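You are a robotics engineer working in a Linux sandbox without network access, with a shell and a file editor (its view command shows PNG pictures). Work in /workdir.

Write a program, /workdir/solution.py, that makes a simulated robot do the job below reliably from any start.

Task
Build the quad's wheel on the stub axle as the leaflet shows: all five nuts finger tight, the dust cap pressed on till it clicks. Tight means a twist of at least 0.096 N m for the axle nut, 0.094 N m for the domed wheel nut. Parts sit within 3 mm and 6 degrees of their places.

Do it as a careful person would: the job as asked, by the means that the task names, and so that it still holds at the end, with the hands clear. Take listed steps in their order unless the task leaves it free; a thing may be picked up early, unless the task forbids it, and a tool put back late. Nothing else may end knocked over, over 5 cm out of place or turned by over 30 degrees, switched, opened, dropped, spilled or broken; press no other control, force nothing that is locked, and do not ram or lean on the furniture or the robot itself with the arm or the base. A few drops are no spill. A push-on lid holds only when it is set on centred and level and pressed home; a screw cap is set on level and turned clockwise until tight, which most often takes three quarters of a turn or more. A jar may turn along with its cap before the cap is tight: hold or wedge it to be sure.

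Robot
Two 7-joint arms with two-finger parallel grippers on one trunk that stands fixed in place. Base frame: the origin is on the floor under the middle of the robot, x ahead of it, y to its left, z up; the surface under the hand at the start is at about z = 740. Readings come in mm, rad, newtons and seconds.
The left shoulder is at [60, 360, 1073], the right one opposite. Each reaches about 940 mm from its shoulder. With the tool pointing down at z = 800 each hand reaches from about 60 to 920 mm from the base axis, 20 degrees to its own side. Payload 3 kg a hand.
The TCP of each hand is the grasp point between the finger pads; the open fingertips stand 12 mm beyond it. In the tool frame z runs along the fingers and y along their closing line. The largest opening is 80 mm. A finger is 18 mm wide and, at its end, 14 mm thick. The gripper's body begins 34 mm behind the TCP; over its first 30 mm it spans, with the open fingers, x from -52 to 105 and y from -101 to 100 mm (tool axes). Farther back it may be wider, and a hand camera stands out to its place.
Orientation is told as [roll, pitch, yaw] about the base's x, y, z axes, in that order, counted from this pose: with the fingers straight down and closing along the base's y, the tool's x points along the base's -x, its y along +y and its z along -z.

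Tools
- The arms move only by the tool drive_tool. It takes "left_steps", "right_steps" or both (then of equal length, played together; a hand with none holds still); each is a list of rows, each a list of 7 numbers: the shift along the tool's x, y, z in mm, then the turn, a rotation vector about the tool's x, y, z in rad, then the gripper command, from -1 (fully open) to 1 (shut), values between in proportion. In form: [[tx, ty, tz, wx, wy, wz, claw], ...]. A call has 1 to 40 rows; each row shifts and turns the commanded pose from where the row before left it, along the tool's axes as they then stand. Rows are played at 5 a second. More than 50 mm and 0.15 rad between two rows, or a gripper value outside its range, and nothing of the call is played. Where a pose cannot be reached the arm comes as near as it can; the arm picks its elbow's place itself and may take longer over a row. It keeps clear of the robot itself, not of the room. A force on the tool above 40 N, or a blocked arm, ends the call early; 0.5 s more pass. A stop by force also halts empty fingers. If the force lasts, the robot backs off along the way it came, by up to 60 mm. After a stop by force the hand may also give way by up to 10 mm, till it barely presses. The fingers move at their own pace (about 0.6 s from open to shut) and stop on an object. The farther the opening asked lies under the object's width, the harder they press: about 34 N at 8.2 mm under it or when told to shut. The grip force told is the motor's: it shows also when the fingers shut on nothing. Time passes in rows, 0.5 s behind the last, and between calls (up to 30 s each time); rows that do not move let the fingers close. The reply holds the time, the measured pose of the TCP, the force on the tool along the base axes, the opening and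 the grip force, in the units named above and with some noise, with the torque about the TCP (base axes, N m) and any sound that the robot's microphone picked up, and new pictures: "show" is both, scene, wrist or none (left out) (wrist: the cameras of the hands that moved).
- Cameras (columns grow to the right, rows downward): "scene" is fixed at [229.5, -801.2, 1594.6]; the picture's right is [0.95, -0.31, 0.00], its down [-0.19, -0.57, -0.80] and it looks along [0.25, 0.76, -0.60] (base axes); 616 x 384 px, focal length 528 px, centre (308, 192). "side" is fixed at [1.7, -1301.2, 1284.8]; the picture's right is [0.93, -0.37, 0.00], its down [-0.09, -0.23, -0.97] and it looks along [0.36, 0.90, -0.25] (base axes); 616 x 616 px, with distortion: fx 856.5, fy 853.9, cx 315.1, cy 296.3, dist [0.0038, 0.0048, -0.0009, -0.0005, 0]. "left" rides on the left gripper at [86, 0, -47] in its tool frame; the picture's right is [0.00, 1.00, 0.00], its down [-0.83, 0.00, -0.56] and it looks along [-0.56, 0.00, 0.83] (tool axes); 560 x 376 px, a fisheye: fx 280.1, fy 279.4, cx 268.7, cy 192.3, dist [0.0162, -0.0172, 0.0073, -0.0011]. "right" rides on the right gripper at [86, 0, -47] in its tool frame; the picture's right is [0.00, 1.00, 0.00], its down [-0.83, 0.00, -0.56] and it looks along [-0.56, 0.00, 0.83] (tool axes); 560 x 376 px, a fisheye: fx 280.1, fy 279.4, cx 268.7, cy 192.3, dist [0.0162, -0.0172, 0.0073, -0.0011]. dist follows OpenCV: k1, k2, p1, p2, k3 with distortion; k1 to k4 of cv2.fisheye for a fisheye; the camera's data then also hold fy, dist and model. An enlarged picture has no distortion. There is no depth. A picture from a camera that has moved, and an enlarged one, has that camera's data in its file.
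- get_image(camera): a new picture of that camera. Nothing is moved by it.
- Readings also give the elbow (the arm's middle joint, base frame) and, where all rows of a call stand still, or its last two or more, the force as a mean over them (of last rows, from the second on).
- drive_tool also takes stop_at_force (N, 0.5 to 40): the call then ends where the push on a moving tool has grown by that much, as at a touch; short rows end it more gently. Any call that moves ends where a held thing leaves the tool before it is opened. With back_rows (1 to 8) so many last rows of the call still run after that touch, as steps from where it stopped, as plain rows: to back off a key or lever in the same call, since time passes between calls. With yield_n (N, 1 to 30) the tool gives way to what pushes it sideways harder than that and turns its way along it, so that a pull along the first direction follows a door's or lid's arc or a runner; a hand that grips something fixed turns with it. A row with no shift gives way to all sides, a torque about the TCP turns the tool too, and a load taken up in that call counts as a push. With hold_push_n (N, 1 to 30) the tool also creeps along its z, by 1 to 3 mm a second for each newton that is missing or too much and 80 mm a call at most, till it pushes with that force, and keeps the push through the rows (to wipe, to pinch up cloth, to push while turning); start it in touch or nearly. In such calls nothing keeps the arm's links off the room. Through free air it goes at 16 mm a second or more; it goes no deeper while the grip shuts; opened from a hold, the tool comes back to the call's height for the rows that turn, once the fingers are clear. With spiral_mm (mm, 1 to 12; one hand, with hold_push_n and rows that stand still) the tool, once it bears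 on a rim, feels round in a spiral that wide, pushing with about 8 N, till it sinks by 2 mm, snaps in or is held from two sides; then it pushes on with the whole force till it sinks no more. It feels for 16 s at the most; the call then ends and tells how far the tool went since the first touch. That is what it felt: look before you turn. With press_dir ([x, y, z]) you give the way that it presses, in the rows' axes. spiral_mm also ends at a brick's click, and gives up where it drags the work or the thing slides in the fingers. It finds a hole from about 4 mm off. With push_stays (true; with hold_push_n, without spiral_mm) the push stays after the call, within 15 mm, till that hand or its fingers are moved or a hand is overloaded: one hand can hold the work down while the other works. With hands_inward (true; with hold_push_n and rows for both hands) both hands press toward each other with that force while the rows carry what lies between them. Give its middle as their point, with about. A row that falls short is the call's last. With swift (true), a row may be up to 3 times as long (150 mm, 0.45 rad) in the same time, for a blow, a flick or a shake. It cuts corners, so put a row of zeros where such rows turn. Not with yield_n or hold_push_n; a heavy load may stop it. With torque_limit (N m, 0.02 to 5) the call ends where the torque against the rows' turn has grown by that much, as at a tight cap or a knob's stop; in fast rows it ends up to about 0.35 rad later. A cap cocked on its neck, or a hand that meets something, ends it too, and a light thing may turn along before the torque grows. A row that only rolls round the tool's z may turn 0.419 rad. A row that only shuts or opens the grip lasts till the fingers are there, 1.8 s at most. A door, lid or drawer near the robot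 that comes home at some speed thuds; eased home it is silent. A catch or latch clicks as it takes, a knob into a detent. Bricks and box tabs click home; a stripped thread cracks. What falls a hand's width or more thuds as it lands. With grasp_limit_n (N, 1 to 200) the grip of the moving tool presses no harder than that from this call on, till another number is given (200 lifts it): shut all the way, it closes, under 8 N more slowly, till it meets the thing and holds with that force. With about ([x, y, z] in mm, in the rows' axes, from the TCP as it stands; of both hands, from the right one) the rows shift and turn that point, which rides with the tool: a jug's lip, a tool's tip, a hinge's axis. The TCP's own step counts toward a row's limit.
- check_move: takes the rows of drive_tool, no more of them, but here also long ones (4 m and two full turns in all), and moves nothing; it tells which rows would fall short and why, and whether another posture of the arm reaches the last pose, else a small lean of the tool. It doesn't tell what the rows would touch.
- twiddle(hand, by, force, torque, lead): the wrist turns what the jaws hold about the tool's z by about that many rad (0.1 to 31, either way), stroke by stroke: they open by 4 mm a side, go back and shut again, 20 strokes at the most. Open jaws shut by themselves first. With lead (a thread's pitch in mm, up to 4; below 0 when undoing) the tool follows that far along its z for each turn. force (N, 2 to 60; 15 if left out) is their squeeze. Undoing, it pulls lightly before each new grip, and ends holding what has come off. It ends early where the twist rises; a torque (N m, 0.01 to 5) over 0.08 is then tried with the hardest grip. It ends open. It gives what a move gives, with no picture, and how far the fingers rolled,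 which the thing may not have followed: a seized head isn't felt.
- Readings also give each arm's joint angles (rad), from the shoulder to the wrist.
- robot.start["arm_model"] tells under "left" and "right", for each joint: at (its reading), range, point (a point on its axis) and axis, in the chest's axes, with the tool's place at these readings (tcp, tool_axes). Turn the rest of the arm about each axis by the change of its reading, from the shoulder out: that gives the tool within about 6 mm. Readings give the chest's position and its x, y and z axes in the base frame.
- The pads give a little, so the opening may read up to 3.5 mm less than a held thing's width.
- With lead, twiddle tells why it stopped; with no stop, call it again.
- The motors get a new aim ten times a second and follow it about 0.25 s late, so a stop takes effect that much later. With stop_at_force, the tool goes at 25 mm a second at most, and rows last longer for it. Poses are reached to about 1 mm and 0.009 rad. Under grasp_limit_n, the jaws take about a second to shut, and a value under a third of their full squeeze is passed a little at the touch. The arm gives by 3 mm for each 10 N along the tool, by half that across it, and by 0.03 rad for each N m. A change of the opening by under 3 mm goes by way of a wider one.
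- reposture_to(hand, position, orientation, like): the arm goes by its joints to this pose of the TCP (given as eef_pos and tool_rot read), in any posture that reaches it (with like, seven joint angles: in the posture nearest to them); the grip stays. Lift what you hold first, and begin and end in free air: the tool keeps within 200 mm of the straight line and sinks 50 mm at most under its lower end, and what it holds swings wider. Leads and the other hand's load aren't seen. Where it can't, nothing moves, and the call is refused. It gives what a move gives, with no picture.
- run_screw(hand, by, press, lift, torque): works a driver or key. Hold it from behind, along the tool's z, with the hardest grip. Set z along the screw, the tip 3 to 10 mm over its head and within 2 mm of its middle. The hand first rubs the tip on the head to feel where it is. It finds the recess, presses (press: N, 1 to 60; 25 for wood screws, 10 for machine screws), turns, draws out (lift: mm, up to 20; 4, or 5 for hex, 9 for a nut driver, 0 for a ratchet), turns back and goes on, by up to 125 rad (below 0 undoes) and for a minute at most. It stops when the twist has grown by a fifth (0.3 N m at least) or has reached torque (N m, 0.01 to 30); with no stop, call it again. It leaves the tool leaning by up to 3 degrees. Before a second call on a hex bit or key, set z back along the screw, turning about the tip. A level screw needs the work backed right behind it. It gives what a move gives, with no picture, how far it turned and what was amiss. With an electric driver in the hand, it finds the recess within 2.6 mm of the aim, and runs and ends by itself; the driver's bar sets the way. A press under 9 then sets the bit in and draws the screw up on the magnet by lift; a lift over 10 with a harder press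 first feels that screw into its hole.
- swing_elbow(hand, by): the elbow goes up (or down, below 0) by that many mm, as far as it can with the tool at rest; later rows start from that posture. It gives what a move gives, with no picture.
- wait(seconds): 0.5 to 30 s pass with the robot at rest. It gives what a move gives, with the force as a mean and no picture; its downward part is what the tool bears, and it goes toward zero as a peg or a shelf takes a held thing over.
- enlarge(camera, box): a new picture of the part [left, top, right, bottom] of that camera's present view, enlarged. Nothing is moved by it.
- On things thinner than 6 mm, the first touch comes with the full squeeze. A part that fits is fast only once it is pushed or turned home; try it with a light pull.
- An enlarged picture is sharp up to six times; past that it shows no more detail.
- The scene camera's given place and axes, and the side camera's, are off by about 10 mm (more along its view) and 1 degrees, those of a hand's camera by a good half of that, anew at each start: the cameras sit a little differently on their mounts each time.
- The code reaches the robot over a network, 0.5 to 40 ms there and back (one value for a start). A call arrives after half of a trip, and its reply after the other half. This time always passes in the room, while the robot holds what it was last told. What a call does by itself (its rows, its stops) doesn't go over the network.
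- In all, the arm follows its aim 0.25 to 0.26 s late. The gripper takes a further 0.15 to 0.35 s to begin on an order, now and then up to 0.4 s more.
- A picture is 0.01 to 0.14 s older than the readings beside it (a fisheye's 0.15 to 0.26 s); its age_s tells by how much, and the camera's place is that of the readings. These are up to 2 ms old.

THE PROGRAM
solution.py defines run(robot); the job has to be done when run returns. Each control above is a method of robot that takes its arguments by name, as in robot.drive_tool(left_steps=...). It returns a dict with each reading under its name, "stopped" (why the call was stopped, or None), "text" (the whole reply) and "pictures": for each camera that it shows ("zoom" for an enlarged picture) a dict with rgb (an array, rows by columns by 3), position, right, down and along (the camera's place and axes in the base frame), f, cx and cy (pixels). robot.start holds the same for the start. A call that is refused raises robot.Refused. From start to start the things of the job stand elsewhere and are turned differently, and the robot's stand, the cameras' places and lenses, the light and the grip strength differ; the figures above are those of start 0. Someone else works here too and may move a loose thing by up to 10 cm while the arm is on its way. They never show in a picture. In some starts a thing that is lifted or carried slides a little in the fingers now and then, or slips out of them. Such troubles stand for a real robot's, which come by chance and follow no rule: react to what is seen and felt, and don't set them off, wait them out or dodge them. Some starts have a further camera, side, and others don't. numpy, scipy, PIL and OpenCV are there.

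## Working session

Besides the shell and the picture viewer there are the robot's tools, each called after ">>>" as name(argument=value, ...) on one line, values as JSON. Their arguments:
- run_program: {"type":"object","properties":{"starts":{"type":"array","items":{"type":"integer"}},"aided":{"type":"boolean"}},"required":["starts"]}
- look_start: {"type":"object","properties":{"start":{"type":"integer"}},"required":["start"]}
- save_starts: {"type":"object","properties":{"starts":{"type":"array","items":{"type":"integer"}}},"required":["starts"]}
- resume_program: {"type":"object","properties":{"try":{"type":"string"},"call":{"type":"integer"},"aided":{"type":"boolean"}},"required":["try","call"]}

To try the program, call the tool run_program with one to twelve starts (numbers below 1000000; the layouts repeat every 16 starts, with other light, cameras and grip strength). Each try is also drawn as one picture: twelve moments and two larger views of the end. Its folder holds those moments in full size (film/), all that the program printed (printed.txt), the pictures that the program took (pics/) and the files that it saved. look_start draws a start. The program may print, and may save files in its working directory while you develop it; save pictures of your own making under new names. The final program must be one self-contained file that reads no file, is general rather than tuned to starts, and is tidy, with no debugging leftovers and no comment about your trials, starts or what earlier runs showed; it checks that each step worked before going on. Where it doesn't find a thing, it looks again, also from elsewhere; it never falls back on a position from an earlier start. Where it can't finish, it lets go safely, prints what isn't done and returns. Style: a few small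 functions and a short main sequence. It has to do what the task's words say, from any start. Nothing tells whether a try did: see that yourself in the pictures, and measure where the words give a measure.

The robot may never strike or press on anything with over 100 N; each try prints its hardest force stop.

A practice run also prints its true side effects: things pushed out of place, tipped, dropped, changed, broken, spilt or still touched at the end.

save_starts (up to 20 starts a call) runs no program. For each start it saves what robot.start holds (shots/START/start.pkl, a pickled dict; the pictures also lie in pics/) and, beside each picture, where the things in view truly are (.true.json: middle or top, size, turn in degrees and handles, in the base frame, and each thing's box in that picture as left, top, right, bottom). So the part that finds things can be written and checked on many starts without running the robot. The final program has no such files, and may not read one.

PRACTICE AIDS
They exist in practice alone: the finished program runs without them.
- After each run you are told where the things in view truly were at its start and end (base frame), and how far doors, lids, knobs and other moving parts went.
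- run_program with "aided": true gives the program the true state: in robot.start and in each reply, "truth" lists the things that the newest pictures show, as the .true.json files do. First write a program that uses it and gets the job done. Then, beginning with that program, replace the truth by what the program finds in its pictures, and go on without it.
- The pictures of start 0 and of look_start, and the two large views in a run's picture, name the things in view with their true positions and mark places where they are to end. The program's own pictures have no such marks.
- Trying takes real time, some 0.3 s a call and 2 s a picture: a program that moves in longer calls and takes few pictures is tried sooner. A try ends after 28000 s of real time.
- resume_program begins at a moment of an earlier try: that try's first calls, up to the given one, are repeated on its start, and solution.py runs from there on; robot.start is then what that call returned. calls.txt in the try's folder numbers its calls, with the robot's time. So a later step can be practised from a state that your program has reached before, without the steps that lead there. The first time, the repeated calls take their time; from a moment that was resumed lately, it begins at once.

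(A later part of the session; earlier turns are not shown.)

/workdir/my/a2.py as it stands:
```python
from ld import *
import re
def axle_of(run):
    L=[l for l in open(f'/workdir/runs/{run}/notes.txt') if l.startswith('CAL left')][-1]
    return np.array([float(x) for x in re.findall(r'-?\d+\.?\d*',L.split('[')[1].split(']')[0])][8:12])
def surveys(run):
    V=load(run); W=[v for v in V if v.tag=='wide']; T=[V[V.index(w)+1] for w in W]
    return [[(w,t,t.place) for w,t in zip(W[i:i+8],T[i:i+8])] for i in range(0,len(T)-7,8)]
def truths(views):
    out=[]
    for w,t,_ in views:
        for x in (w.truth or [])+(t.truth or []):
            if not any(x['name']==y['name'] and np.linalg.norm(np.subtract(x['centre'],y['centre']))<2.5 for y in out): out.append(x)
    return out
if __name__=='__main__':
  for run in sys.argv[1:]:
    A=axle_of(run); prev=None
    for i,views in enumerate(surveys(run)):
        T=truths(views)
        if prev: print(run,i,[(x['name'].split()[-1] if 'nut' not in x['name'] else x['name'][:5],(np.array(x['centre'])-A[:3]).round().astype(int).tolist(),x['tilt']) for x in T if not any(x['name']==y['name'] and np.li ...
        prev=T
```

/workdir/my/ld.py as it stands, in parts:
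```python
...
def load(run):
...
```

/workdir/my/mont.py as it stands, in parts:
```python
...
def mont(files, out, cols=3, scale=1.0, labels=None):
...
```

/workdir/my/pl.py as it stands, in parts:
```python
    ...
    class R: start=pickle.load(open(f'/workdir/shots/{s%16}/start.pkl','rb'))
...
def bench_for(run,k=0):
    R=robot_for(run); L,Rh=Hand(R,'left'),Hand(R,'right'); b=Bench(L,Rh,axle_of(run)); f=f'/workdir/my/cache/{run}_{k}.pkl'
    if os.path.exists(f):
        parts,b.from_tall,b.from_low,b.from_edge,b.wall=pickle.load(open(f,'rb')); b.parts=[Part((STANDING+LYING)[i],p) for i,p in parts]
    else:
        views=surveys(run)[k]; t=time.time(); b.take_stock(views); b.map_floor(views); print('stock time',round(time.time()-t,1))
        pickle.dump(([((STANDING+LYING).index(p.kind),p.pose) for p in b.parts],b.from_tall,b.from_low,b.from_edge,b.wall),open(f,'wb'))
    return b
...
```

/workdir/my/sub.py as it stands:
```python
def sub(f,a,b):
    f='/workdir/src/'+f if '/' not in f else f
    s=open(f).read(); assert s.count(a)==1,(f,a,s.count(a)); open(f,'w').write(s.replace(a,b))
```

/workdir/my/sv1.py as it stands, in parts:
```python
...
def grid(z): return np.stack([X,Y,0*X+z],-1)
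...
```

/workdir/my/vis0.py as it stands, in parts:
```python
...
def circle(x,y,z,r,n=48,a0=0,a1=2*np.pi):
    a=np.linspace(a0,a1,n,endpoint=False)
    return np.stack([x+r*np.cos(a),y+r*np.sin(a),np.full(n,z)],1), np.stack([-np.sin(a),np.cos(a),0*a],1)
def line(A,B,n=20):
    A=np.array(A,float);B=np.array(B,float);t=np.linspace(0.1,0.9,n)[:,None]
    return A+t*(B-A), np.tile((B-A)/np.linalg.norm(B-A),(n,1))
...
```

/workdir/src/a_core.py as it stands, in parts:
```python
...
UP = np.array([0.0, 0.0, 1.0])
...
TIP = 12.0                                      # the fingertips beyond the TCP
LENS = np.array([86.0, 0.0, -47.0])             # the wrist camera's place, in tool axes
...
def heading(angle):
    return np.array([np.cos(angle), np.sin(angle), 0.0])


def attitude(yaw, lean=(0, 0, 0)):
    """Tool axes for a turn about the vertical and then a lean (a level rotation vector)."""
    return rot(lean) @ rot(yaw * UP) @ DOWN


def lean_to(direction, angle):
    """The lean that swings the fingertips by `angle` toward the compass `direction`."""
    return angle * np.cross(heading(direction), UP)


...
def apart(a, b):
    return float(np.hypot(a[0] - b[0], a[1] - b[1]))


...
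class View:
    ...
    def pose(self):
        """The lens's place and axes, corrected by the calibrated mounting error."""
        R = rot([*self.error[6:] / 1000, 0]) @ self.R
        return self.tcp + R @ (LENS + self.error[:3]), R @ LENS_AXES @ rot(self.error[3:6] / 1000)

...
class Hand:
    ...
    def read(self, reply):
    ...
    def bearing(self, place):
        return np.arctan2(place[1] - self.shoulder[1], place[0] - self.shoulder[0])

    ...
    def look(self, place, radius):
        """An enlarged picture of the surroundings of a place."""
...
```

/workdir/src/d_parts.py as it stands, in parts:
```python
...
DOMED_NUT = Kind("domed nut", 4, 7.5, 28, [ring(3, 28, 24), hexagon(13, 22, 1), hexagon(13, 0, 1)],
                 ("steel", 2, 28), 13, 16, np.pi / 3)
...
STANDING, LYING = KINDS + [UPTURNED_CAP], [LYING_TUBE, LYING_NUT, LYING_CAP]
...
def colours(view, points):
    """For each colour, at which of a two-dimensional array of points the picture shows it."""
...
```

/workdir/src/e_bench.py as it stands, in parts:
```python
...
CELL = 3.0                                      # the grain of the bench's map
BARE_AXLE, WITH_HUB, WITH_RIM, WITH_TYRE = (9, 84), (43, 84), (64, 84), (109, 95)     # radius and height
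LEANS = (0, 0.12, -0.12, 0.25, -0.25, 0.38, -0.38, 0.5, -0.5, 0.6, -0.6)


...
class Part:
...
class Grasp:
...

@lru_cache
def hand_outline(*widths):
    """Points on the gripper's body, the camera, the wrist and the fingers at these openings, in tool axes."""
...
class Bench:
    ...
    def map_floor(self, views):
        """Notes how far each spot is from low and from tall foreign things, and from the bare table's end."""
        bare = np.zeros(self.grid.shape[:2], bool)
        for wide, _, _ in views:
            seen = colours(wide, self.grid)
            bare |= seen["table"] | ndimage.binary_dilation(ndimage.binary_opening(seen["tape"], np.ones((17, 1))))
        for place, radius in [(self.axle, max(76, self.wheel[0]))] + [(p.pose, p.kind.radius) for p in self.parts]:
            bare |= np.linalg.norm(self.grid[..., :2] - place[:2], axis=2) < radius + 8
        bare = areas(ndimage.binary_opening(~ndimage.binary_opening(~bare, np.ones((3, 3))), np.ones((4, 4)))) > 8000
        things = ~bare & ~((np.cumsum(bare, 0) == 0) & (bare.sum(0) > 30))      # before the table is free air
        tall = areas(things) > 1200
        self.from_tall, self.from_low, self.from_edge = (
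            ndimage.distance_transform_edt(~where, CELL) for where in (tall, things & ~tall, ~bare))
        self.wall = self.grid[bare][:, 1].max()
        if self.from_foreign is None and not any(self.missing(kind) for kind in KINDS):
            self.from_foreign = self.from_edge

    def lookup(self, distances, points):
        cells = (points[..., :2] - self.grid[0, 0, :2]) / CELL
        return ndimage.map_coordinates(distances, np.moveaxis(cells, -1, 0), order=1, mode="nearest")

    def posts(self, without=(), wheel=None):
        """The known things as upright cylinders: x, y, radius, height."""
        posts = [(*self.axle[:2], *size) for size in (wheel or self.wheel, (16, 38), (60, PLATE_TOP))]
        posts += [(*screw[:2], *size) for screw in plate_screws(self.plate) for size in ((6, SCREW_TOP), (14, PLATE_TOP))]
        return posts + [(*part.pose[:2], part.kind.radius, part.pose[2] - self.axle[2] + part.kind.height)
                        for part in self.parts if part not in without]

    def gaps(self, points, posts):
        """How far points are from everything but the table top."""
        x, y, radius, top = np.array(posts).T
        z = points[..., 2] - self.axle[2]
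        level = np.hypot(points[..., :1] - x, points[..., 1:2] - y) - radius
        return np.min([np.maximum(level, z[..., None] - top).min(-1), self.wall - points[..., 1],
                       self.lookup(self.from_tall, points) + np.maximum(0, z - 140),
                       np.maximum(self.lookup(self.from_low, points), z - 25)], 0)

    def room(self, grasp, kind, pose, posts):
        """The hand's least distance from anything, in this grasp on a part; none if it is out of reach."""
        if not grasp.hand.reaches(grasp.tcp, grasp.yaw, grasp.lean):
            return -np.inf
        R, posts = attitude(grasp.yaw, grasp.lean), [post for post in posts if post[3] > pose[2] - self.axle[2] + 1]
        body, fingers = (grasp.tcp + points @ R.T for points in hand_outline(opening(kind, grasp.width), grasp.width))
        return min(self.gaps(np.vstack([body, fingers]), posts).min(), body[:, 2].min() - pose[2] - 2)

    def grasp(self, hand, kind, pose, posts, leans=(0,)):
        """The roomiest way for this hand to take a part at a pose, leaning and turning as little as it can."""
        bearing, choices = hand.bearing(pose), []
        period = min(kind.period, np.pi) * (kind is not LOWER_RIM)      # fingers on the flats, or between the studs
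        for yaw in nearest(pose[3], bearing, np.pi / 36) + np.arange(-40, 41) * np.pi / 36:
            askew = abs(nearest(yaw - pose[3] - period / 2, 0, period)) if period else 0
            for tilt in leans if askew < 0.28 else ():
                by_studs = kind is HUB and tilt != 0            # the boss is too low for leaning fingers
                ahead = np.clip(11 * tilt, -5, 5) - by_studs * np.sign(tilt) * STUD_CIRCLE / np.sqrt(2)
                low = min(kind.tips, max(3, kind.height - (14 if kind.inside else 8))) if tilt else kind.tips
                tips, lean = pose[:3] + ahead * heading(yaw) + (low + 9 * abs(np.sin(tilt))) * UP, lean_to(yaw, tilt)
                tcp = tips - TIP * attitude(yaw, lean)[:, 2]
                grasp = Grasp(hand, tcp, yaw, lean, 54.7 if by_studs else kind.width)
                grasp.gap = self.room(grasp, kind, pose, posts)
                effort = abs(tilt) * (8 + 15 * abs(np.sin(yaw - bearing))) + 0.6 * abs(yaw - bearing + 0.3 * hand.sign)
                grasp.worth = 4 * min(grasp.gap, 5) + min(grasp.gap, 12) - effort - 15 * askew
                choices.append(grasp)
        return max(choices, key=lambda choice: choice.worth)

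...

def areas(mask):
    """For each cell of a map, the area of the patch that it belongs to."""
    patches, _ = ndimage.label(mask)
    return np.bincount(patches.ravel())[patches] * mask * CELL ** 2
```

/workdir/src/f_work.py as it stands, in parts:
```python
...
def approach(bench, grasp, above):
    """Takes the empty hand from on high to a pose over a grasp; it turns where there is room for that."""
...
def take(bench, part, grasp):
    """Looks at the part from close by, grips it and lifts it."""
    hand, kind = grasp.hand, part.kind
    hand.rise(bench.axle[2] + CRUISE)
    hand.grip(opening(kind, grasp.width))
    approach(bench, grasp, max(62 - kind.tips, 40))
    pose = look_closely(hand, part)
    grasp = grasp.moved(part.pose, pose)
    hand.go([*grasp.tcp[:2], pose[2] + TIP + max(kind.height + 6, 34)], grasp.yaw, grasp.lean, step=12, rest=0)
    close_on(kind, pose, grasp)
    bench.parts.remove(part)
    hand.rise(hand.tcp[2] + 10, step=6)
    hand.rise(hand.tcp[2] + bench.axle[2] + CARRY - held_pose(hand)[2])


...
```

View /workdir/runs/028_start23/film.png

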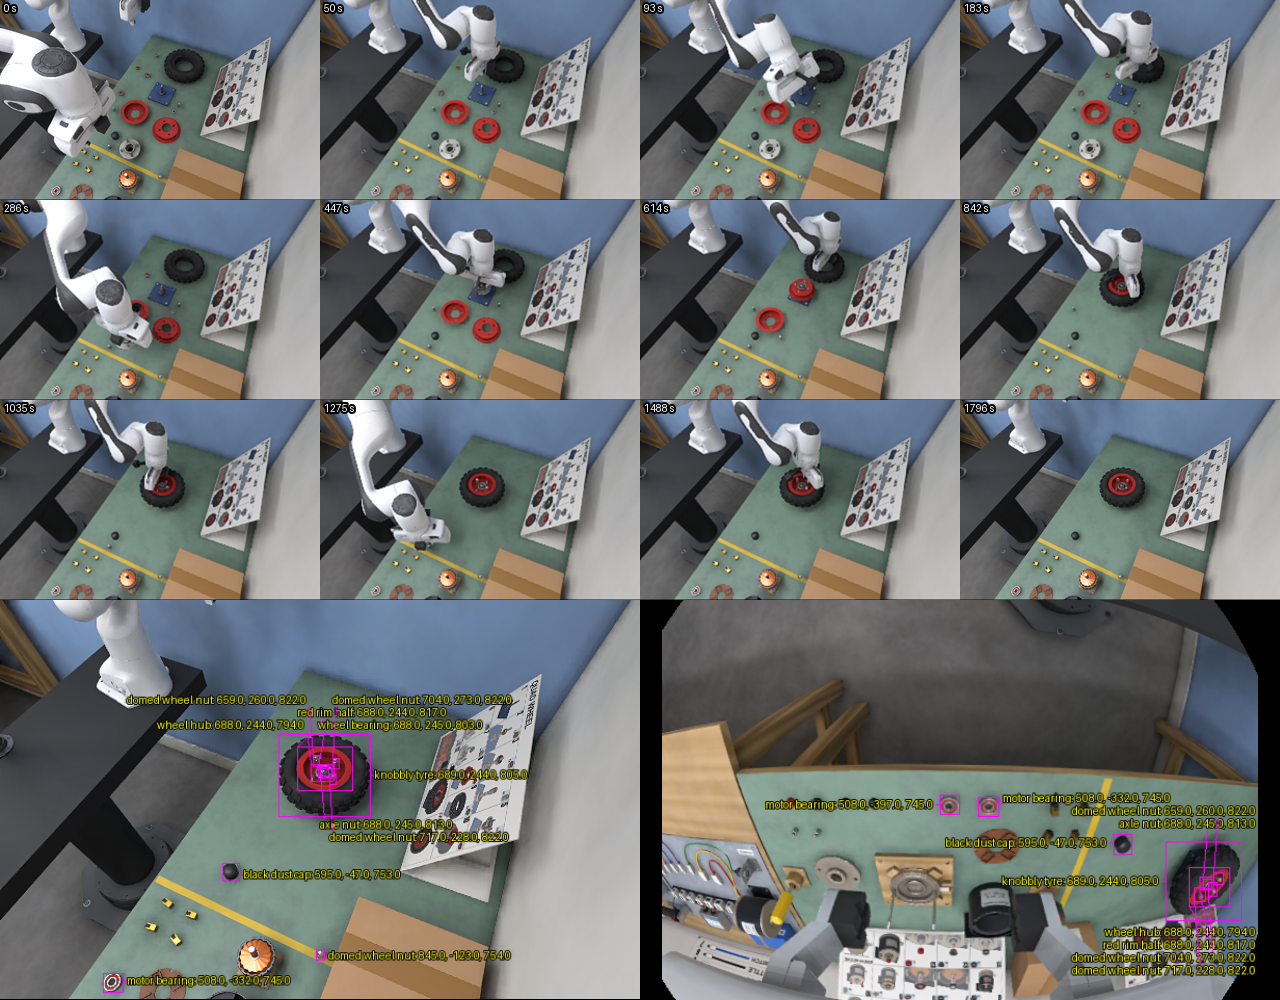

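```bash
cd /workdir/my; cat > q2.py <<'E'
from pl import *
b=bench_for(sys.argv[1]); b.wheel=WITH_TYRE
part=max([p for p in b.parts if p.kind is DOMED_NUT],key=lambda p:p.pose[0]); print(part.pose)
b.parts=[part]
im=np.full(b.from_tall.shape+(3,),255,np.uint8); im[b.from_low==0]=(0,160,255); im[b.from_tall==0]=(0,0,160)
im=cv2.resize(im,None,fx=6,fy=6,interpolation=cv2.INTER_NEAREST)
def px(p): return tuple(np.round(((p[:2]-b.grid[0,0,:2])/CELL+0.5)*6)[::-1].astype(int).tolist())
cv2.circle(im,px(part.pose),15,(255,0,0),2)
for h,col in ((b.left,(0,160,0)),(b.right,(255,0,255))):
    for L in LEANS+(0.7,-0.7,0.8,-0.8):
        g=b.grasp(h,DOMED_NUT,part.pose,b.posts([part]),(L,)); print(h.side,L,round(g.gap,1),round(g.yaw,2),round(h.bearing(part.pose),2))
    g=b.grasp(h,DOMED_NUT,part.pose,b.posts([part]),LEANS); R=attitude(g.yaw,g.lean)
    for P in hand_outline(25,13):
        for p in g.tcp+P@R.T: cv2.circle(im,px(p),2,col,-1)
c=px(part.pose); im=im[max(0,c[1]-450):c[1]+300,max(0,c[0]-450):c[0]+450]
ims=[im]
for w,t,m in surveys(sys.argv[1])[0]:
    if apart(m,part.pose)<130: ims.append(cv2.resize(bgr(w.rgb),(750,750)))
mont(ims,'m1.png',2,0.9,['map','w'])
E
python3 q2.py 028_start23
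```

```text
[ 845.16 -122.89  739.9     3.7     0.      0.  ]
left 0 -inf -4.06 -0.55
left 0.12 -inf -4.06 -0.55
left -0.12 -inf -4.06 -0.55
left 0.25 -inf -4.06 -0.55
left -0.25 -inf -4.06 -0.55
left 0.38 -inf -4.06 -0.55
left -0.38 -inf -4.06 -0.55
left 0.5 -inf -4.06 -0.55
left -0.5 -inf -4.06 -0.55
left 0.6 -inf -4.06 -0.55
left -0.6 -inf -4.06 -0.55
left 0.7 -inf -4.06 -0.55
left -0.7 -inf -4.06 -0.55
left 0.8 -inf -4.06 -0.55
left -0.8 -inf -4.06 -0.55
right 0 -inf -3.19 0.29
right 0.12 -inf -3.19 0.29
right -0.12 -inf -3.19 0.29
right 0.25 0.0 0.04 0.29
right -0.25 0.0 3.18 0.29
right 0.38 0.0 0.04 0.29
right -0.38 0.0 3.18 0.29
right 0.5 0.0 0.04 0.29
right -0.5 0.0 3.18 0.29
right 0.6 0.0 0.04 0.29
right -0.6 0.0 3.18 0.29
right 0.7 0.0 0.04 0.29
right -0.7 0.0 3.18 0.29
right 0.8 -5.9 0.04 0.29
right -0.8 0.0 3.18 0.29
```

View /workdir/my/m1.png

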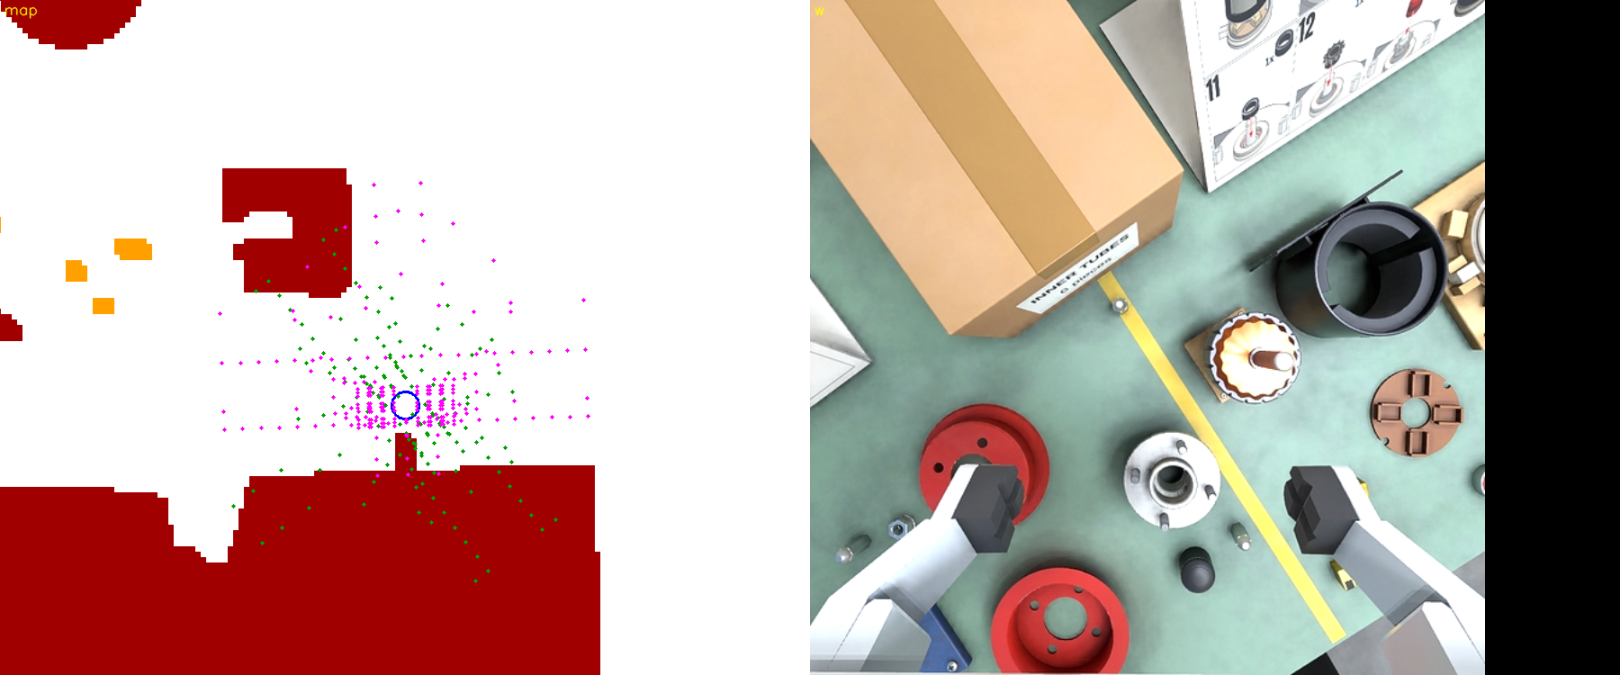

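```bash
cd /workdir; cp -r src src_028; cat my/sub.py; python3 - <<'E'
import sys; sys.path.insert(0,'my')
from sub import sub
sub('src/e_bench.py','''        bare = np.zeros(self.grid.shape[:2], bool)
        for wide, _, _ in views:
            seen = colours(wide, self.grid)
            bare |= seen["table"] | ndimage.binary_dilation(ndimage.binary_opening(seen["tape"], np.ones((17, 1))))
        for place, radius in [(self.axle, max(76, self.wheel[0]))] + [(p.pose, p.kind.radius) for p in self.parts]:
            bare |= np.linalg.norm(self.grid[..., :2] - place[:2], axis=2) < radius + 8
''','''        own = [(self.axle, max(76, self.wheel[0]))] + [(part.pose, part.kind.radius) for part in self.parts]
        own = np.any([np.linalg.norm(self.grid[..., :2] - at[:2], axis=2) < radius + 8 for at, radius in own], 0)
        bare = own.copy()
        for wide, _, _ in views:
            seen = colours(wide, self.grid)
            tape = seen["tape"] & ndimage.binary_opening(seen["tape"] | own, np.ones((17, 1)))      # a long, flat strip
            bare |= seen["table"] | ndimage.binary_dilation(tape)
''')
sub('src/e_bench.py','''                grasp.worth = 4 * min(grasp.gap, 5) + min(grasp.gap, 12) - effort - 15 * askew
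''','''                lens = tcp + hover_height(kind) * UP + attitude(yaw, lean) @ LENS
                hidden = self.gaps(np.linspace(pose[:3] + kind.height / 2 * UP, lens, 20), posts).min() < 4
                grasp.worth = 4 * min(grasp.gap, 5) + min(grasp.gap, 12) - effort - 15 * askew - 6 * hidden
''')
sub('src/e_bench.py','''@lru_cache
def hand_outline''','''def hover_height(kind):
    """How far over a grasp the hand stops for a close look."""
    return max(62 - kind.tips, 40)


@lru_cache
def hand_outline''')
sub('src/f_work.py','''    approach(bench, grasp, max(62 - kind.tips, 40))
''','''    approach(bench, grasp, hover_height(kind))
''')
E
cd my; rm cache/028_start23_0.pkl; python3 q2.py 028_start23 | grep -v left
```

```text
def sub(f,a,b):
    f='/workdir/src/'+f if '/' not in f else f
    s=open(f).read(); assert s.count(a)==1,(f,a,s.count(a)); open(f,'w').write(s.replace(a,b))
stock time 24.0
[ 845.16 -122.89  739.9     3.7     0.      0.  ]
right 0 -inf -3.19 0.29
right 0.12 -inf -3.19 0.29
right -0.12 -inf -3.19 0.29
right 0.25 0.2 0.04 0.29
right -0.25 0.0 3.18 0.29
right 0.38 0.0 0.04 0.29
right -0.38 0.0 3.18 0.29
right 0.5 0.0 0.04 0.29
right -0.5 0.0 3.18 0.29
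right 0.6 0.0 0.04 0.29
right -0.6 0.0 3.18 0.29
right 0.7 0.0 0.04 0.29
right -0.7 0.0 3.18 0.29
right 0.8 -5.9 0.04 0.29
right -0.8 0.0 3.18 0.29
```

View /workdir/my/m1.png

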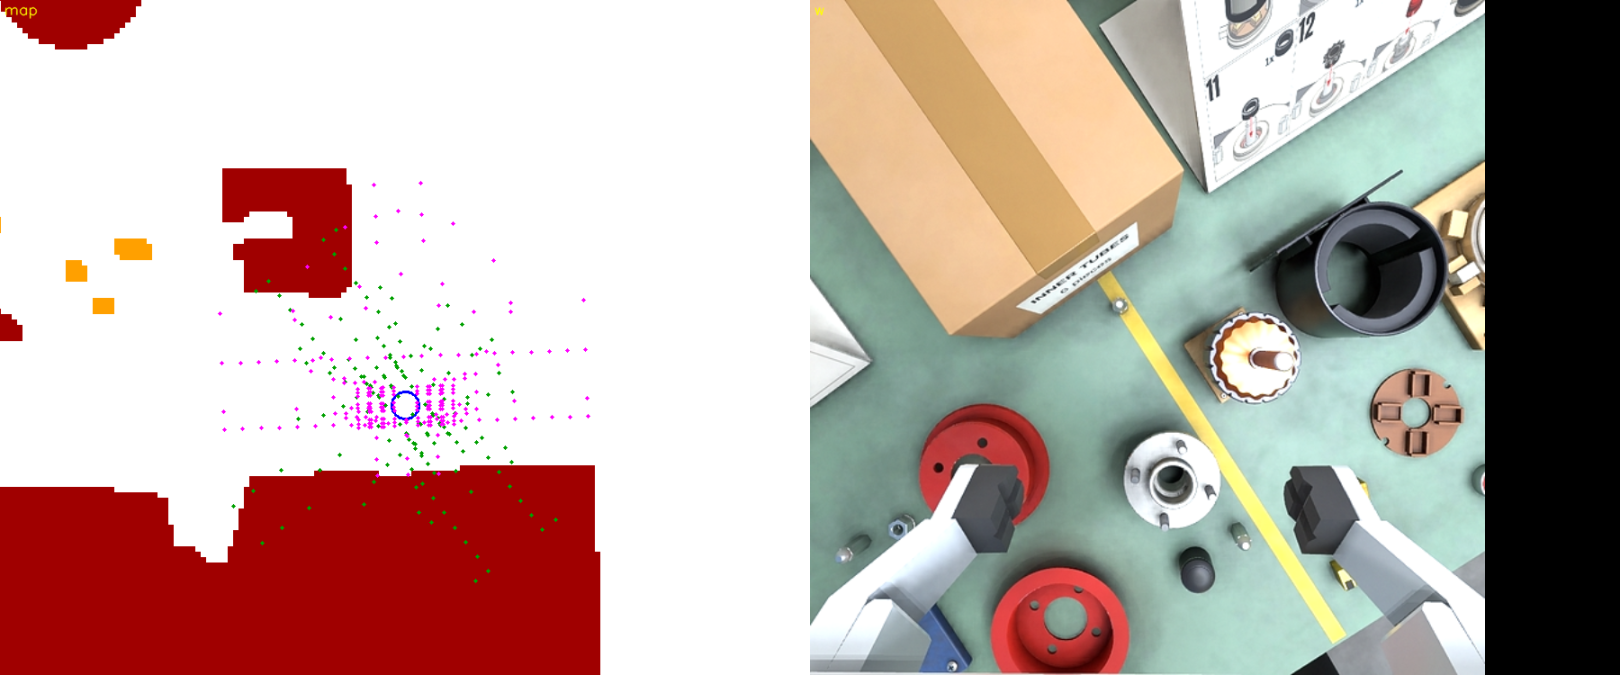

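```bash
cd /workdir/my; cat > q3.py <<'E'
from pl import *
b=bench_for(sys.argv[1]); b.wheel=WITH_TYRE
part=max([p for p in b.parts if p.kind is DOMED_NUT],key=lambda p:p.pose[0]); print(part.pose)
b.parts=[part]; h=b.right; kind=DOMED_NUT; pose=part.pose
for tilt in np.arange(0.16,0.7,0.04):
    row=[]
    for yaw in np.arange(-0.25,0.3,0.087):
        ahead=np.clip(11*tilt,-5,5); low=16
        tips, lean = pose[:3] + ahead * heading(yaw) + (low + 9 * abs(np.sin(tilt))) * UP, lean_to(yaw, tilt)
        tcp = tips - TIP * attitude(yaw, lean)[:, 2]
        row.append(b.room(Grasp(h,tcp,yaw,lean,13),kind,pose,b.posts([part])))
    print(round(tilt,2),np.round(row,1))
T=truths(surveys(sys.argv[1])[0])
for t in T:
    if not any(k in t['name'] for k in ('wheel','rim','tyre','collar','tube','cap','axle')): print(t)
E
python3 q3.py 028_start23; grep -h -o '"name": "[^"]*"' ../shots/*/pics/*.true.json | sort | uniq -c
```

```text
[ 845.16 -122.89  739.9     3.7     0.      0.  ]
0.16 [-inf -inf -inf   0.   0.   0.   0.]
0.2 [0. 0. 0. 0. 0. 0. 0.]
0.24 [0.  0.  0.  0.  0.5 0.  0. ]
0.28 [0.  0.  0.1 1.1 1.4 0.  0. ]
0.32 [0.  0.  0.  3.2 1.1 0.  0. ]
0.36 [0.  0.  0.  0.  0.7 0.  0. ]
0.4 [0. 0. 0. 0. 0. 0. 0.]
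0.44 [0. 0. 0. 0. 0. 0. 0.]
0.48 [0. 0. 0. 0. 0. 0. 0.]
0.52 [0. 0. 0. 0. 0. 0. 0.]
0.56 [0. 0. 0. 0. 0. 0. 0.]
0.6 [0. 0. 0. 0. 0. 0. 0.]
0.64 [0. 0. 0. 0. 0. 0. 0.]
0.68 [0. 0. 0. 0. 0. 0. 0.]
{'name': 'motor bearing', 'centre': [508.0, -397.0, 745.0], 'size': [31.0, 31.0, 10.0], 'yaw': -90.0, 'tilt': 0, 'foot_top_z': [740.0, 750.0]}
{'name': 'copper-wound armature', 'centre': [748.0, -187.0, 809.0], 'size': [70.0, 70.0, 126.0], 'yaw': -90.0, 'tilt': 0, 'foot_top_z': [746.0, 872.0]}
{'name': 'black magnet can', 'centre': [755.0, -302.0, 779.0], 'size': [114.0, 104.0, 78.0], 'yaw': -90.0, 'tilt': 0, 'foot_top_z': [740.0, 818.0]}
{'name': 'brass brush holder', 'centre': [571.0, -162.0, 747.0], 'size': [24.0, 12.0, 15.0], 'yaw': 5.0, 'tilt': 0, 'foot_top_z': [740.0, 755.0]}
{'name': 'brass brush holder', 'centre': [511.0, -162.0, 747.0], 'size': [24.0, 12.0, 15.0], 'yaw': -10.0, 'tilt': 0, 'foot_top_z': [740.0, 755.0]}
{'name': 'motor bearing', 'centre': [508.0, -332.0, 745.0], 'size': [31.0, 31.0, 10.0], 'yaw': -90.0, 'tilt': 0, 'foot_top_z': [740.0, 750.0]}
     44 "name": "axle nut"
     44 "name": "black dust cap"
     52 "name": "brass brush holder"
     44 "name": "brass collar"
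     36 "name": "copper-wound armature"
     44 "name": "distance tube"
    176 "name": "domed wheel nut"
     44 "name": "knobbly tyre"
     88 "name": "red rim half"
     88 "name": "wheel bearing"
     44 "name": "wheel hub"
```

```bash
cd /workdir; python3 - <<'E'
import sys; sys.path.insert(0,'my')
from sub import sub
sub('e_bench.py','''        tall = areas(things) > 1200
        self.from_tall, self.from_low, self.from_edge = (
            ndimage.distance_transform_edt(~where, CELL) for where in (tall, things & ~tall, ~bare))
        self.wall = self.grid[bare][:, 1].max()
''','''        size = areas(things | ndimage.binary_closing(things, np.ones((7, 7))))
        self.foreign = [(distances(size > area), height) for area, height in FOREIGN_HEIGHTS]
        self.from_edge, self.wall = distances(~bare), self.grid[bare][:, 1].max()
''')
sub('e_bench.py','''"""Notes how far each spot is from low and from tall foreign things, and from the bare table's end."""''','''"""Notes how far each spot is from foreign things, and from the bare table's end."""''')
sub('e_bench.py','''                       self.lookup(self.from_tall, points) + np.maximum(0, z - 140),
                       np.maximum(self.lookup(self.from_low, points), z - 25)], 0)
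''','''                       *(self.lookup(chart, points) + np.maximum(0, z - top) for chart, top in self.foreign)], 0)
''')
sub('e_bench.py','''LEANS = (0, 0.12, -0.12, 0.25, -0.25, 0.38, -0.38, 0.5, -0.5, 0.6, -0.6)
''','''FOREIGN_HEIGHTS = [(0, 25), (1200, 105), (8000, 140)]       # a thing over this area is taken as that high at its edge
LEANS = np.arange(-6, 7) * 0.1
''')
sub('e_bench.py','''    def lookup(self, distances, points):''','''    def lookup(self, chart, points):''')
sub('e_bench.py','''map_coordinates(distances, ''','''map_coordinates(chart, ''')
sub('e_bench.py','''def areas(mask):''','''def distances(mask):
    """For each cell of a map, how far it is from the marked ones; below zero among them."""
    return ndimage.distance_transform_edt(~mask, CELL) - ndimage.distance_transform_edt(mask, CELL)


def areas(mask):''')
s=open('my/pl.py').read()
s=s.replace("parts,b.from_tall,b.from_low,b.from_edge,b.wall=pickle.load(open(f,'rb')); b.parts=[Part((STANDING+LYING)[i],p) for i,p in parts]",
"parts=pickle.load(open(f,'rb'))[0]; b.parts=[Part((STANDING+LYING)[i],p) for i,p in parts]; b.map_floor(surveys(run)[k])")
s=s.replace("b.from_tall,b.from_low,b.from_edge,b.wall),open","),open")
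open('my/pl.py','w').write(s)
E
cd my; python3 q3.py 028_start23 | head -16;  python3 q3.py 027_start7 | head -16
```

```text
[ 845.16 -122.89  739.9     3.7     0.      0.  ]
0.16 [ -inf  -inf  -inf  -8.8 -10.1 -11.  -16.4]
0.2 [ -9.3  -8.6  -7.6  -6.6  -7.9  -8.8 -16.8]
0.24 [ -7.1  -6.3  -5.2  -4.3  -5.5  -6.8 -17. ]
0.28 [ -4.8  -4.   -2.8  -0.8  -3.2  -6.2 -16.3]
0.32 [ -1.8  -0.1   2.1   3.5   1.5  -5.7 -15.5]
0.36 [  3.    3.9   5.    6.    4.7  -5.5 -14.6]
0.4 [ -0.   -1.9   3.6   8.6   7.2  -5.4 -13.8]
0.44 [ -3.9  -6.3  -2.6   2.4   7.6  -5.3 -13.4]
0.48 [ -7.7  -8.9  -9.2  -4.1   1.5  -5.3 -13.5]
0.52 [-11.8 -11.2 -15.9 -10.9  -5.2  -7.2 -14.5]
0.56 [-16.6 -13.8 -21.6 -17.6 -12.  -11.4 -19. ]
0.6 [-21.5 -16.6 -24.7 -24.4 -18.7 -12.6 -20.5]
0.64 [-20.4 -17.  -25.4 -28.7 -22.  -15.4 -21.3]
0.68 [-17.4 -16.5 -25.2 -31.6 -23.2 -21.6 -22.1]
{'name': 'motor bearing', 'centre': [508.0, -397.0, 745.0], 'size': [31.0, 31.0, 10.0], 'yaw': -90.0, 'tilt': 0, 'foot_top_z': [740.0, 750.0]}
[ 844.81 -123.17  740.     -6.18    0.      0.  ]
0.16 [ -inf  -inf -12.4 -11.1  -9.8 -10.7 -13.5]
0.2 [ -9.2  -9.9 -10.2  -8.9  -7.5  -8.5 -13.9]
0.24 [ -7.2  -8.2  -7.9  -6.6  -5.2  -6.2 -14.4]
0.28 [ -5.3  -6.5  -5.6  -4.2  -2.7  -4.5 -14.8]
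0.32 [ -3.9  -4.3  -3.1  -0.5   2.1  -4.7 -15. ]
0.36 [ -2.4  -0.6   1.6   3.7   5.   -4.9 -14.3]
0.4 [ -0.3  -3.9   2.    6.2   7.5  -5.1 -13.5]
0.44 [ -3.9  -6.6  -4.1   2.1   7.7  -5.2 -13. ]
0.48 [ -7.7  -8.9 -10.5  -4.4   1.2  -5.3 -13. ]
0.52 [-11.8 -11.3 -16.8 -11.2  -5.5  -7.2 -14.5]
0.56 [-16.6 -13.9 -21.7 -17.9 -12.3 -11.5 -19.1]
0.6 [-20.1 -16.6 -24.7 -24.7 -19.1 -12.8 -20.5]
0.64 [-18.4 -16.8 -25.4 -29.  -23.3 -17.  -21.3]
0.68 [-16.  -15.5 -24.7 -32.2 -26.5 -22.6 -22.1]
{'name': 'motor bearing', 'centre': [508.0, -397.0, 745.0], 'size': [31.0, 31.0, 10.0], 'yaw': -90.0, 'tilt': 0, 'foot_top_z': [740.0, 750.0]}
```

```bash
cd /workdir; python3 - <<'E'
import pickle,numpy as np,glob
np.set_printoptions(precision=2,suppress=True,linewidth=200)
for run in ('028_start18','028_start23','028_start29','025_start1','025_start3','025_start12'):
    C=pickle.load(open(f'runs/{run}/calls.pkl','rb'))
    import re
    L=[l for l in open(f'runs/{run}/notes.txt') if l.startswith('TOUCH')][0]; T=float(L.split()[1])
    rows=[]
    for k,a,tag,r,ex in C:
        if 'left_steps' in a and 'domed' in tag and a['left_steps'][0]==2 and 0.02<a['left_steps'][1][5]<0.06:
            rows.append((r['left_eef_pos'][2]-12-T,r['left_ft_force'][2],np.hypot(*r['left_ft_force'][:2]),r['left_wrist_torque'][2],r['left_width']))
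    rows=np.array(rows); print(run,len(rows))
    for z in np.arange(87.2,89.6,0.3):
        m=(rows[:,0]>=z)&(rows[:,0]<z+0.3)
        if m.sum(): print('  %.1f n=%d Fz %.1f (%.0f%%>2) lat %.1f twist %.3f w %.1f'%(z,m.sum(),rows[m,1].mean(),100*(rows[m,1]>2).mean(),rows[m,2].mean(),rows[m,3].mean(),rows[m,4].mean()))
E
grep -h "twists" runs/028_start29/notes.txt | cut -c1-200; grep -h "inspect upper" runs/02[58]*/notes.txt | cut -c1-80
```

```text
028_start18 509
  87.2 n=1 Fz 0.8 (0%>2) lat 3.9 twist 0.010 w 13.2
  87.5 n=147 Fz 0.3 (3%>2) lat 1.9 twist 0.022 w 12.3
  87.8 n=263 Fz 0.4 (10%>2) lat 1.2 twist 0.010 w 12.2
  88.1 n=83 Fz 1.1 (28%>2) lat 1.5 twist -0.001 w 12.1
  88.4 n=15 Fz 2.3 (60%>2) lat 2.7 twist -0.005 w 12.1
028_start23 473
  87.5 n=15 Fz 0.0 (0%>2) lat 2.5 twist 0.007 w 12.5
  87.8 n=92 Fz 1.2 (36%>2) lat 3.0 twist 0.021 w 12.7
  88.1 n=256 Fz 1.6 (46%>2) lat 2.4 twist 0.022 w 12.4
  88.4 n=94 Fz 1.6 (43%>2) lat 2.9 twist 0.014 w 12.8
  88.7 n=16 Fz 1.9 (50%>2) lat 3.8 twist 0.014 w 12.4
028_start29 238
  87.5 n=24 Fz 1.2 (38%>2) lat 2.6 twist 0.018 w 13.0
  87.8 n=76 Fz 1.5 (38%>2) lat 3.0 twist 0.025 w 12.5
  88.1 n=89 Fz 2.2 (55%>2) lat 3.3 twist 0.026 w 12.5
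  88.4 n=36 Fz 1.6 (39%>2) lat 1.8 twist 0.006 w 12.4
  88.7 n=13 Fz 1.6 (38%>2) lat 2.2 twist 0.009 w 12.4
025_start1 620
  87.5 n=6 Fz 0.8 (17%>2) lat 1.3 twist 0.023 w 12.1
  87.8 n=82 Fz 1.2 (23%>2) lat 3.1 twist 0.055 w 12.6
  88.1 n=369 Fz 1.5 (31%>2) lat 3.6 twist 0.061 w 12.7
  88.4 n=104 Fz 1.4 (26%>2) lat 3.8 twist 0.038 w 12.9
  88.7 n=46 Fz 1.9 (26%>2) lat 6.3 twist 0.024 w 12.5
  89.0 n=13 Fz -0.1 (0%>2) lat 6.9 twist 0.132 w 12.5
025_start3 700
  87.2 n=7 Fz 2.7 (86%>2) lat 4.6 twist 0.110 w 13.6
  87.5 n=142 Fz 1.2 (27%>2) lat 4.1 twist 0.104 w 13.4
  87.8 n=141 Fz 1.2 (27%>2) lat 3.9 twist 0.087 w 13.0
  88.1 n=341 Fz 0.7 (12%>2) lat 3.6 twist 0.087 w 13.0
  88.4 n=44 Fz 0.9 (20%>2) lat 4.7 twist 0.105 w 13.2
  88.7 n=12 Fz 0.3 (0%>2) lat 6.3 twist 0.130 w 13.1
  89.0 n=2 Fz 0.2 (0%>2) lat 10.9 twist 0.230 w 13.3
025_start12 383
  87.5 n=27 Fz 1.4 (44%>2) lat 2.5 twist 0.038 w 12.7
  87.8 n=138 Fz 1.4 (46%>2) lat 2.8 twist 0.056 w 12.6
  88.1 n=205 Fz 1.4 (37%>2) lat 2.3 twist 0.023 w 12.2
  88.4 n=13 Fz 1.1 (31%>2) lat 2.5 twist -0.002 w 12.1
   twists [0.13, 0.19, 0.11] w 16.2 z 73.6 F [-0.1 -0.2  0.5]
   twists [0.05, 0.12, 0.09, 0.11, 0.11, 0.12, 0.08, 0.12, 0.12, 0.14, 0.17] w 12.7 z 88.2 F [-1.8 -6.   0.5]
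   twists [-0.03, -0.01, -0.03, 0.01, -0.01, 0.02, -0.03, 0.0, -0.03, 0.01, 0.01, 0.01, 0.01, -0.01, -0.01, -0.02, 0.02, 0.0, 0.01, -0.02, -0.04] w 12.3 z 88.4 F [-1.3  0.6  3.1]
   twists [-0.01, -0.03, 0.01, -0.01, -0.02, -0.01, -0.04, 0.04, 0.02, 0.0, 0.0, 0.01, -0.03, 0.03, -0.03, -0.04, -0.04, -0.01, -0.03, -0.01, 0.01] w 12.6 z 87.9 F [ 3.9 -1.   0. ]
   twists [0.02, 0.02, 0.07, 0.02, 0.02, 0.07, 0.07, 0.01, 0.04, 0.08, 0.09, 0.02, 0.09, -0.01, 0.11, 0.08, 0.07, 0.06, 0.04, 0.05, 0.0] w 12.1 z 88.2 F [-3.3  3.5  2.7]
   twists [0.03, -0.02, 0.03, 0.03, 0.02, 0.0, 0.02, 0.01, -0.04, -0.04, 0.01, -0.01, 0.03, 0.03, 0.02, 0.01, 0.04, 0.01, -0.01, 0.03, -0.02] w 12.4 z 88.2 F [-2.4  3.4  2. ]
   twists [0.04, 0.02, 0.02, 0.02, 0.0, -0.04, -0.06, 0.0, 0.07, 0.0, 0.0, -0.03, 0.0, -0.02, 0.04, -0.02, -0.02, -0.03, 0.01, -0.03, 0.02] w 12.3 z 88.1 F [-2.1  3.3  4.5]
   twists [-0.04, 0.01, 0.0, -0.04, 0.0, -0.03, 0.02, -0.01, -0.01, 0.02, 0.0, 0.01, -0.03, 0.0, 0.01, 0.0, 0.01, -0.02, 0.01, -0.02, 0.02] w 13.6 z 87.5 F [ 4.3 -0.3 -0.3]
   twists [0.06, 0.06, 0.1, 0.12, 0.16, 0.16] w 12.8 z 88.1 F [0.  5.8 2.1]
   twists [0.01, -0.05, -0.02, 0.0, 0.02, 0.04, 0.01, 0.0, 0.03, 0.03, 0.03, 0.0, -0.03, -0.01, -0.01, 0.02, -0.01, -0.03, -0.05, 0.05, 0.04] w 12.5 z 88.0 F [ 1.3 -1.2  0.7]
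   twists [0.01, 0.01, 0.0, 0.01, -0.03, 0.01, 0.04, 0.07, 0.05, 0.06, 0.05, 0.03, 0.05, 0.05, 0.09, 0.06, 0.06, 0.03, 0.04, 0.06, 0.1] w 12.1 z 87.9 F [ 4.1 -0.7  0.4]
   twists [-0.02, 0.02, 0.02, -0.02, -0.04, -0.01, -0.02, -0.03, 0.01, 0.04, -0.01, 0.04, -0.02, 0.0, 0.01, -0.04, -0.01, -0.06, -0.01, 0.04, 0.01] w 12.4 z 88.4 F [ 0.3 -0.1  0.7]
   twists [0.08, 0.13, 0.13, 0.18] w 12.3 z 88.6 F [ 4.3 -0.3  0.3]
   twists [-0.01, 0.02, 0.0, -0.01, -0.02, 0.01, -0.01, 0.01, 0.02, 0.01, 0.01, 0.05, 0.01, 0.01, -0.01, 0.0, 0.04, 0.01, 0.03, 0.0, 0.0] w 12.4 z 87.9 F [-3.4  0.8  3.8]
   twists [0.08, 0.03, 0.14, 0.11, 0.09, 0.2, 0.15] w 12.7 z 88.2 F [-4.6  1.3  1.5]
910 inspect upper rim half [0.23 0.23 0.74] 0.76 [('bly tyre', [538.0, 245.0], 3
794 inspect upper rim half [-0.5   1.07  0.53] 0.88 [('bly tyre', [587.0, 296.0]
1040 inspect upper rim half [-0.53  0.58  0.84] 0.81 [('bly tyre', [688.0, 196.0
677 inspect upper rim half [-0.48  0.45  0.75] 0.83 True [('bly tyre', [637.0, 2
684 inspect upper rim half [-0.76  0.17  0.83] 0.83 True [('bly tyre', [687.0, 2
1024 inspect upper rim half [-0.04 -0.81  0.78] 0.76 True [('bly tyre', [689.0, 
```

```bash
cd /workdir; python3 - <<'E'
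import pickle,numpy as np,cv2,re
W,H=520,330; ims=[]
for run in ('028_start18','028_start23','028_start29','025_start1','025_start3','025_start12'):
    C=pickle.load(open(f'runs/{run}/calls.pkl','rb')); N=open(f'runs/{run}/notes.txt').read().split('\n')
    T=float([l for l in N if l.startswith('TOUCH')][0].split()[1]); L=[l for l in N if l.startswith('CAL left')][-1]
    A=np.array([float(x) for x in re.findall(r'-?\d+\.?\d*',L.split('[')[1].split(']')[0])][8:10])
    im=np.full((H,W,3),255,np.uint8)
    for z in np.arange(87,90.1,0.5): y=int(H-(z-86.8)*95); cv2.line(im,(0,y),(W,y),(220,220,220)); cv2.putText(im,str(z),(0,y),0,0.4,(0,0,0))
    for k,a,tag,r,ex in C:
        if 'left_steps' in a and 'domed' in tag:
            p=np.array(r['left_eef_pos']); z=p[2]-12-T; d=p[:2]-A
            if z>90 or not 28<np.hypot(*d)<38: continue
            ang=np.degrees((r['left_tool_rot'][2]+np.pi/2-np.arctan2(d[1],d[0])+np.pi/2)%np.pi-np.pi/2)
            F=r['left_ft_force']; col=(0,0,255) if F[2]>2.2 else (255,0,0) if np.hypot(*F[:2])>3.5 else (0,170,0)
            cv2.circle(im,(int(W/2+ang*2.7),int(H-(z-86.8)*95)),3 if r['left_width']>16 else 2,col,1 if r['left_width']>16 else -1)
    cv2.putText(im,run,(200,15),0,0.5,(0,0,0)); ims.append(im)
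cv2.imwrite('my/m1.png',np.vstack([np.hstack(ims[:3]),np.hstack(ims[3:])]))
E
```

```text
(no output)
```

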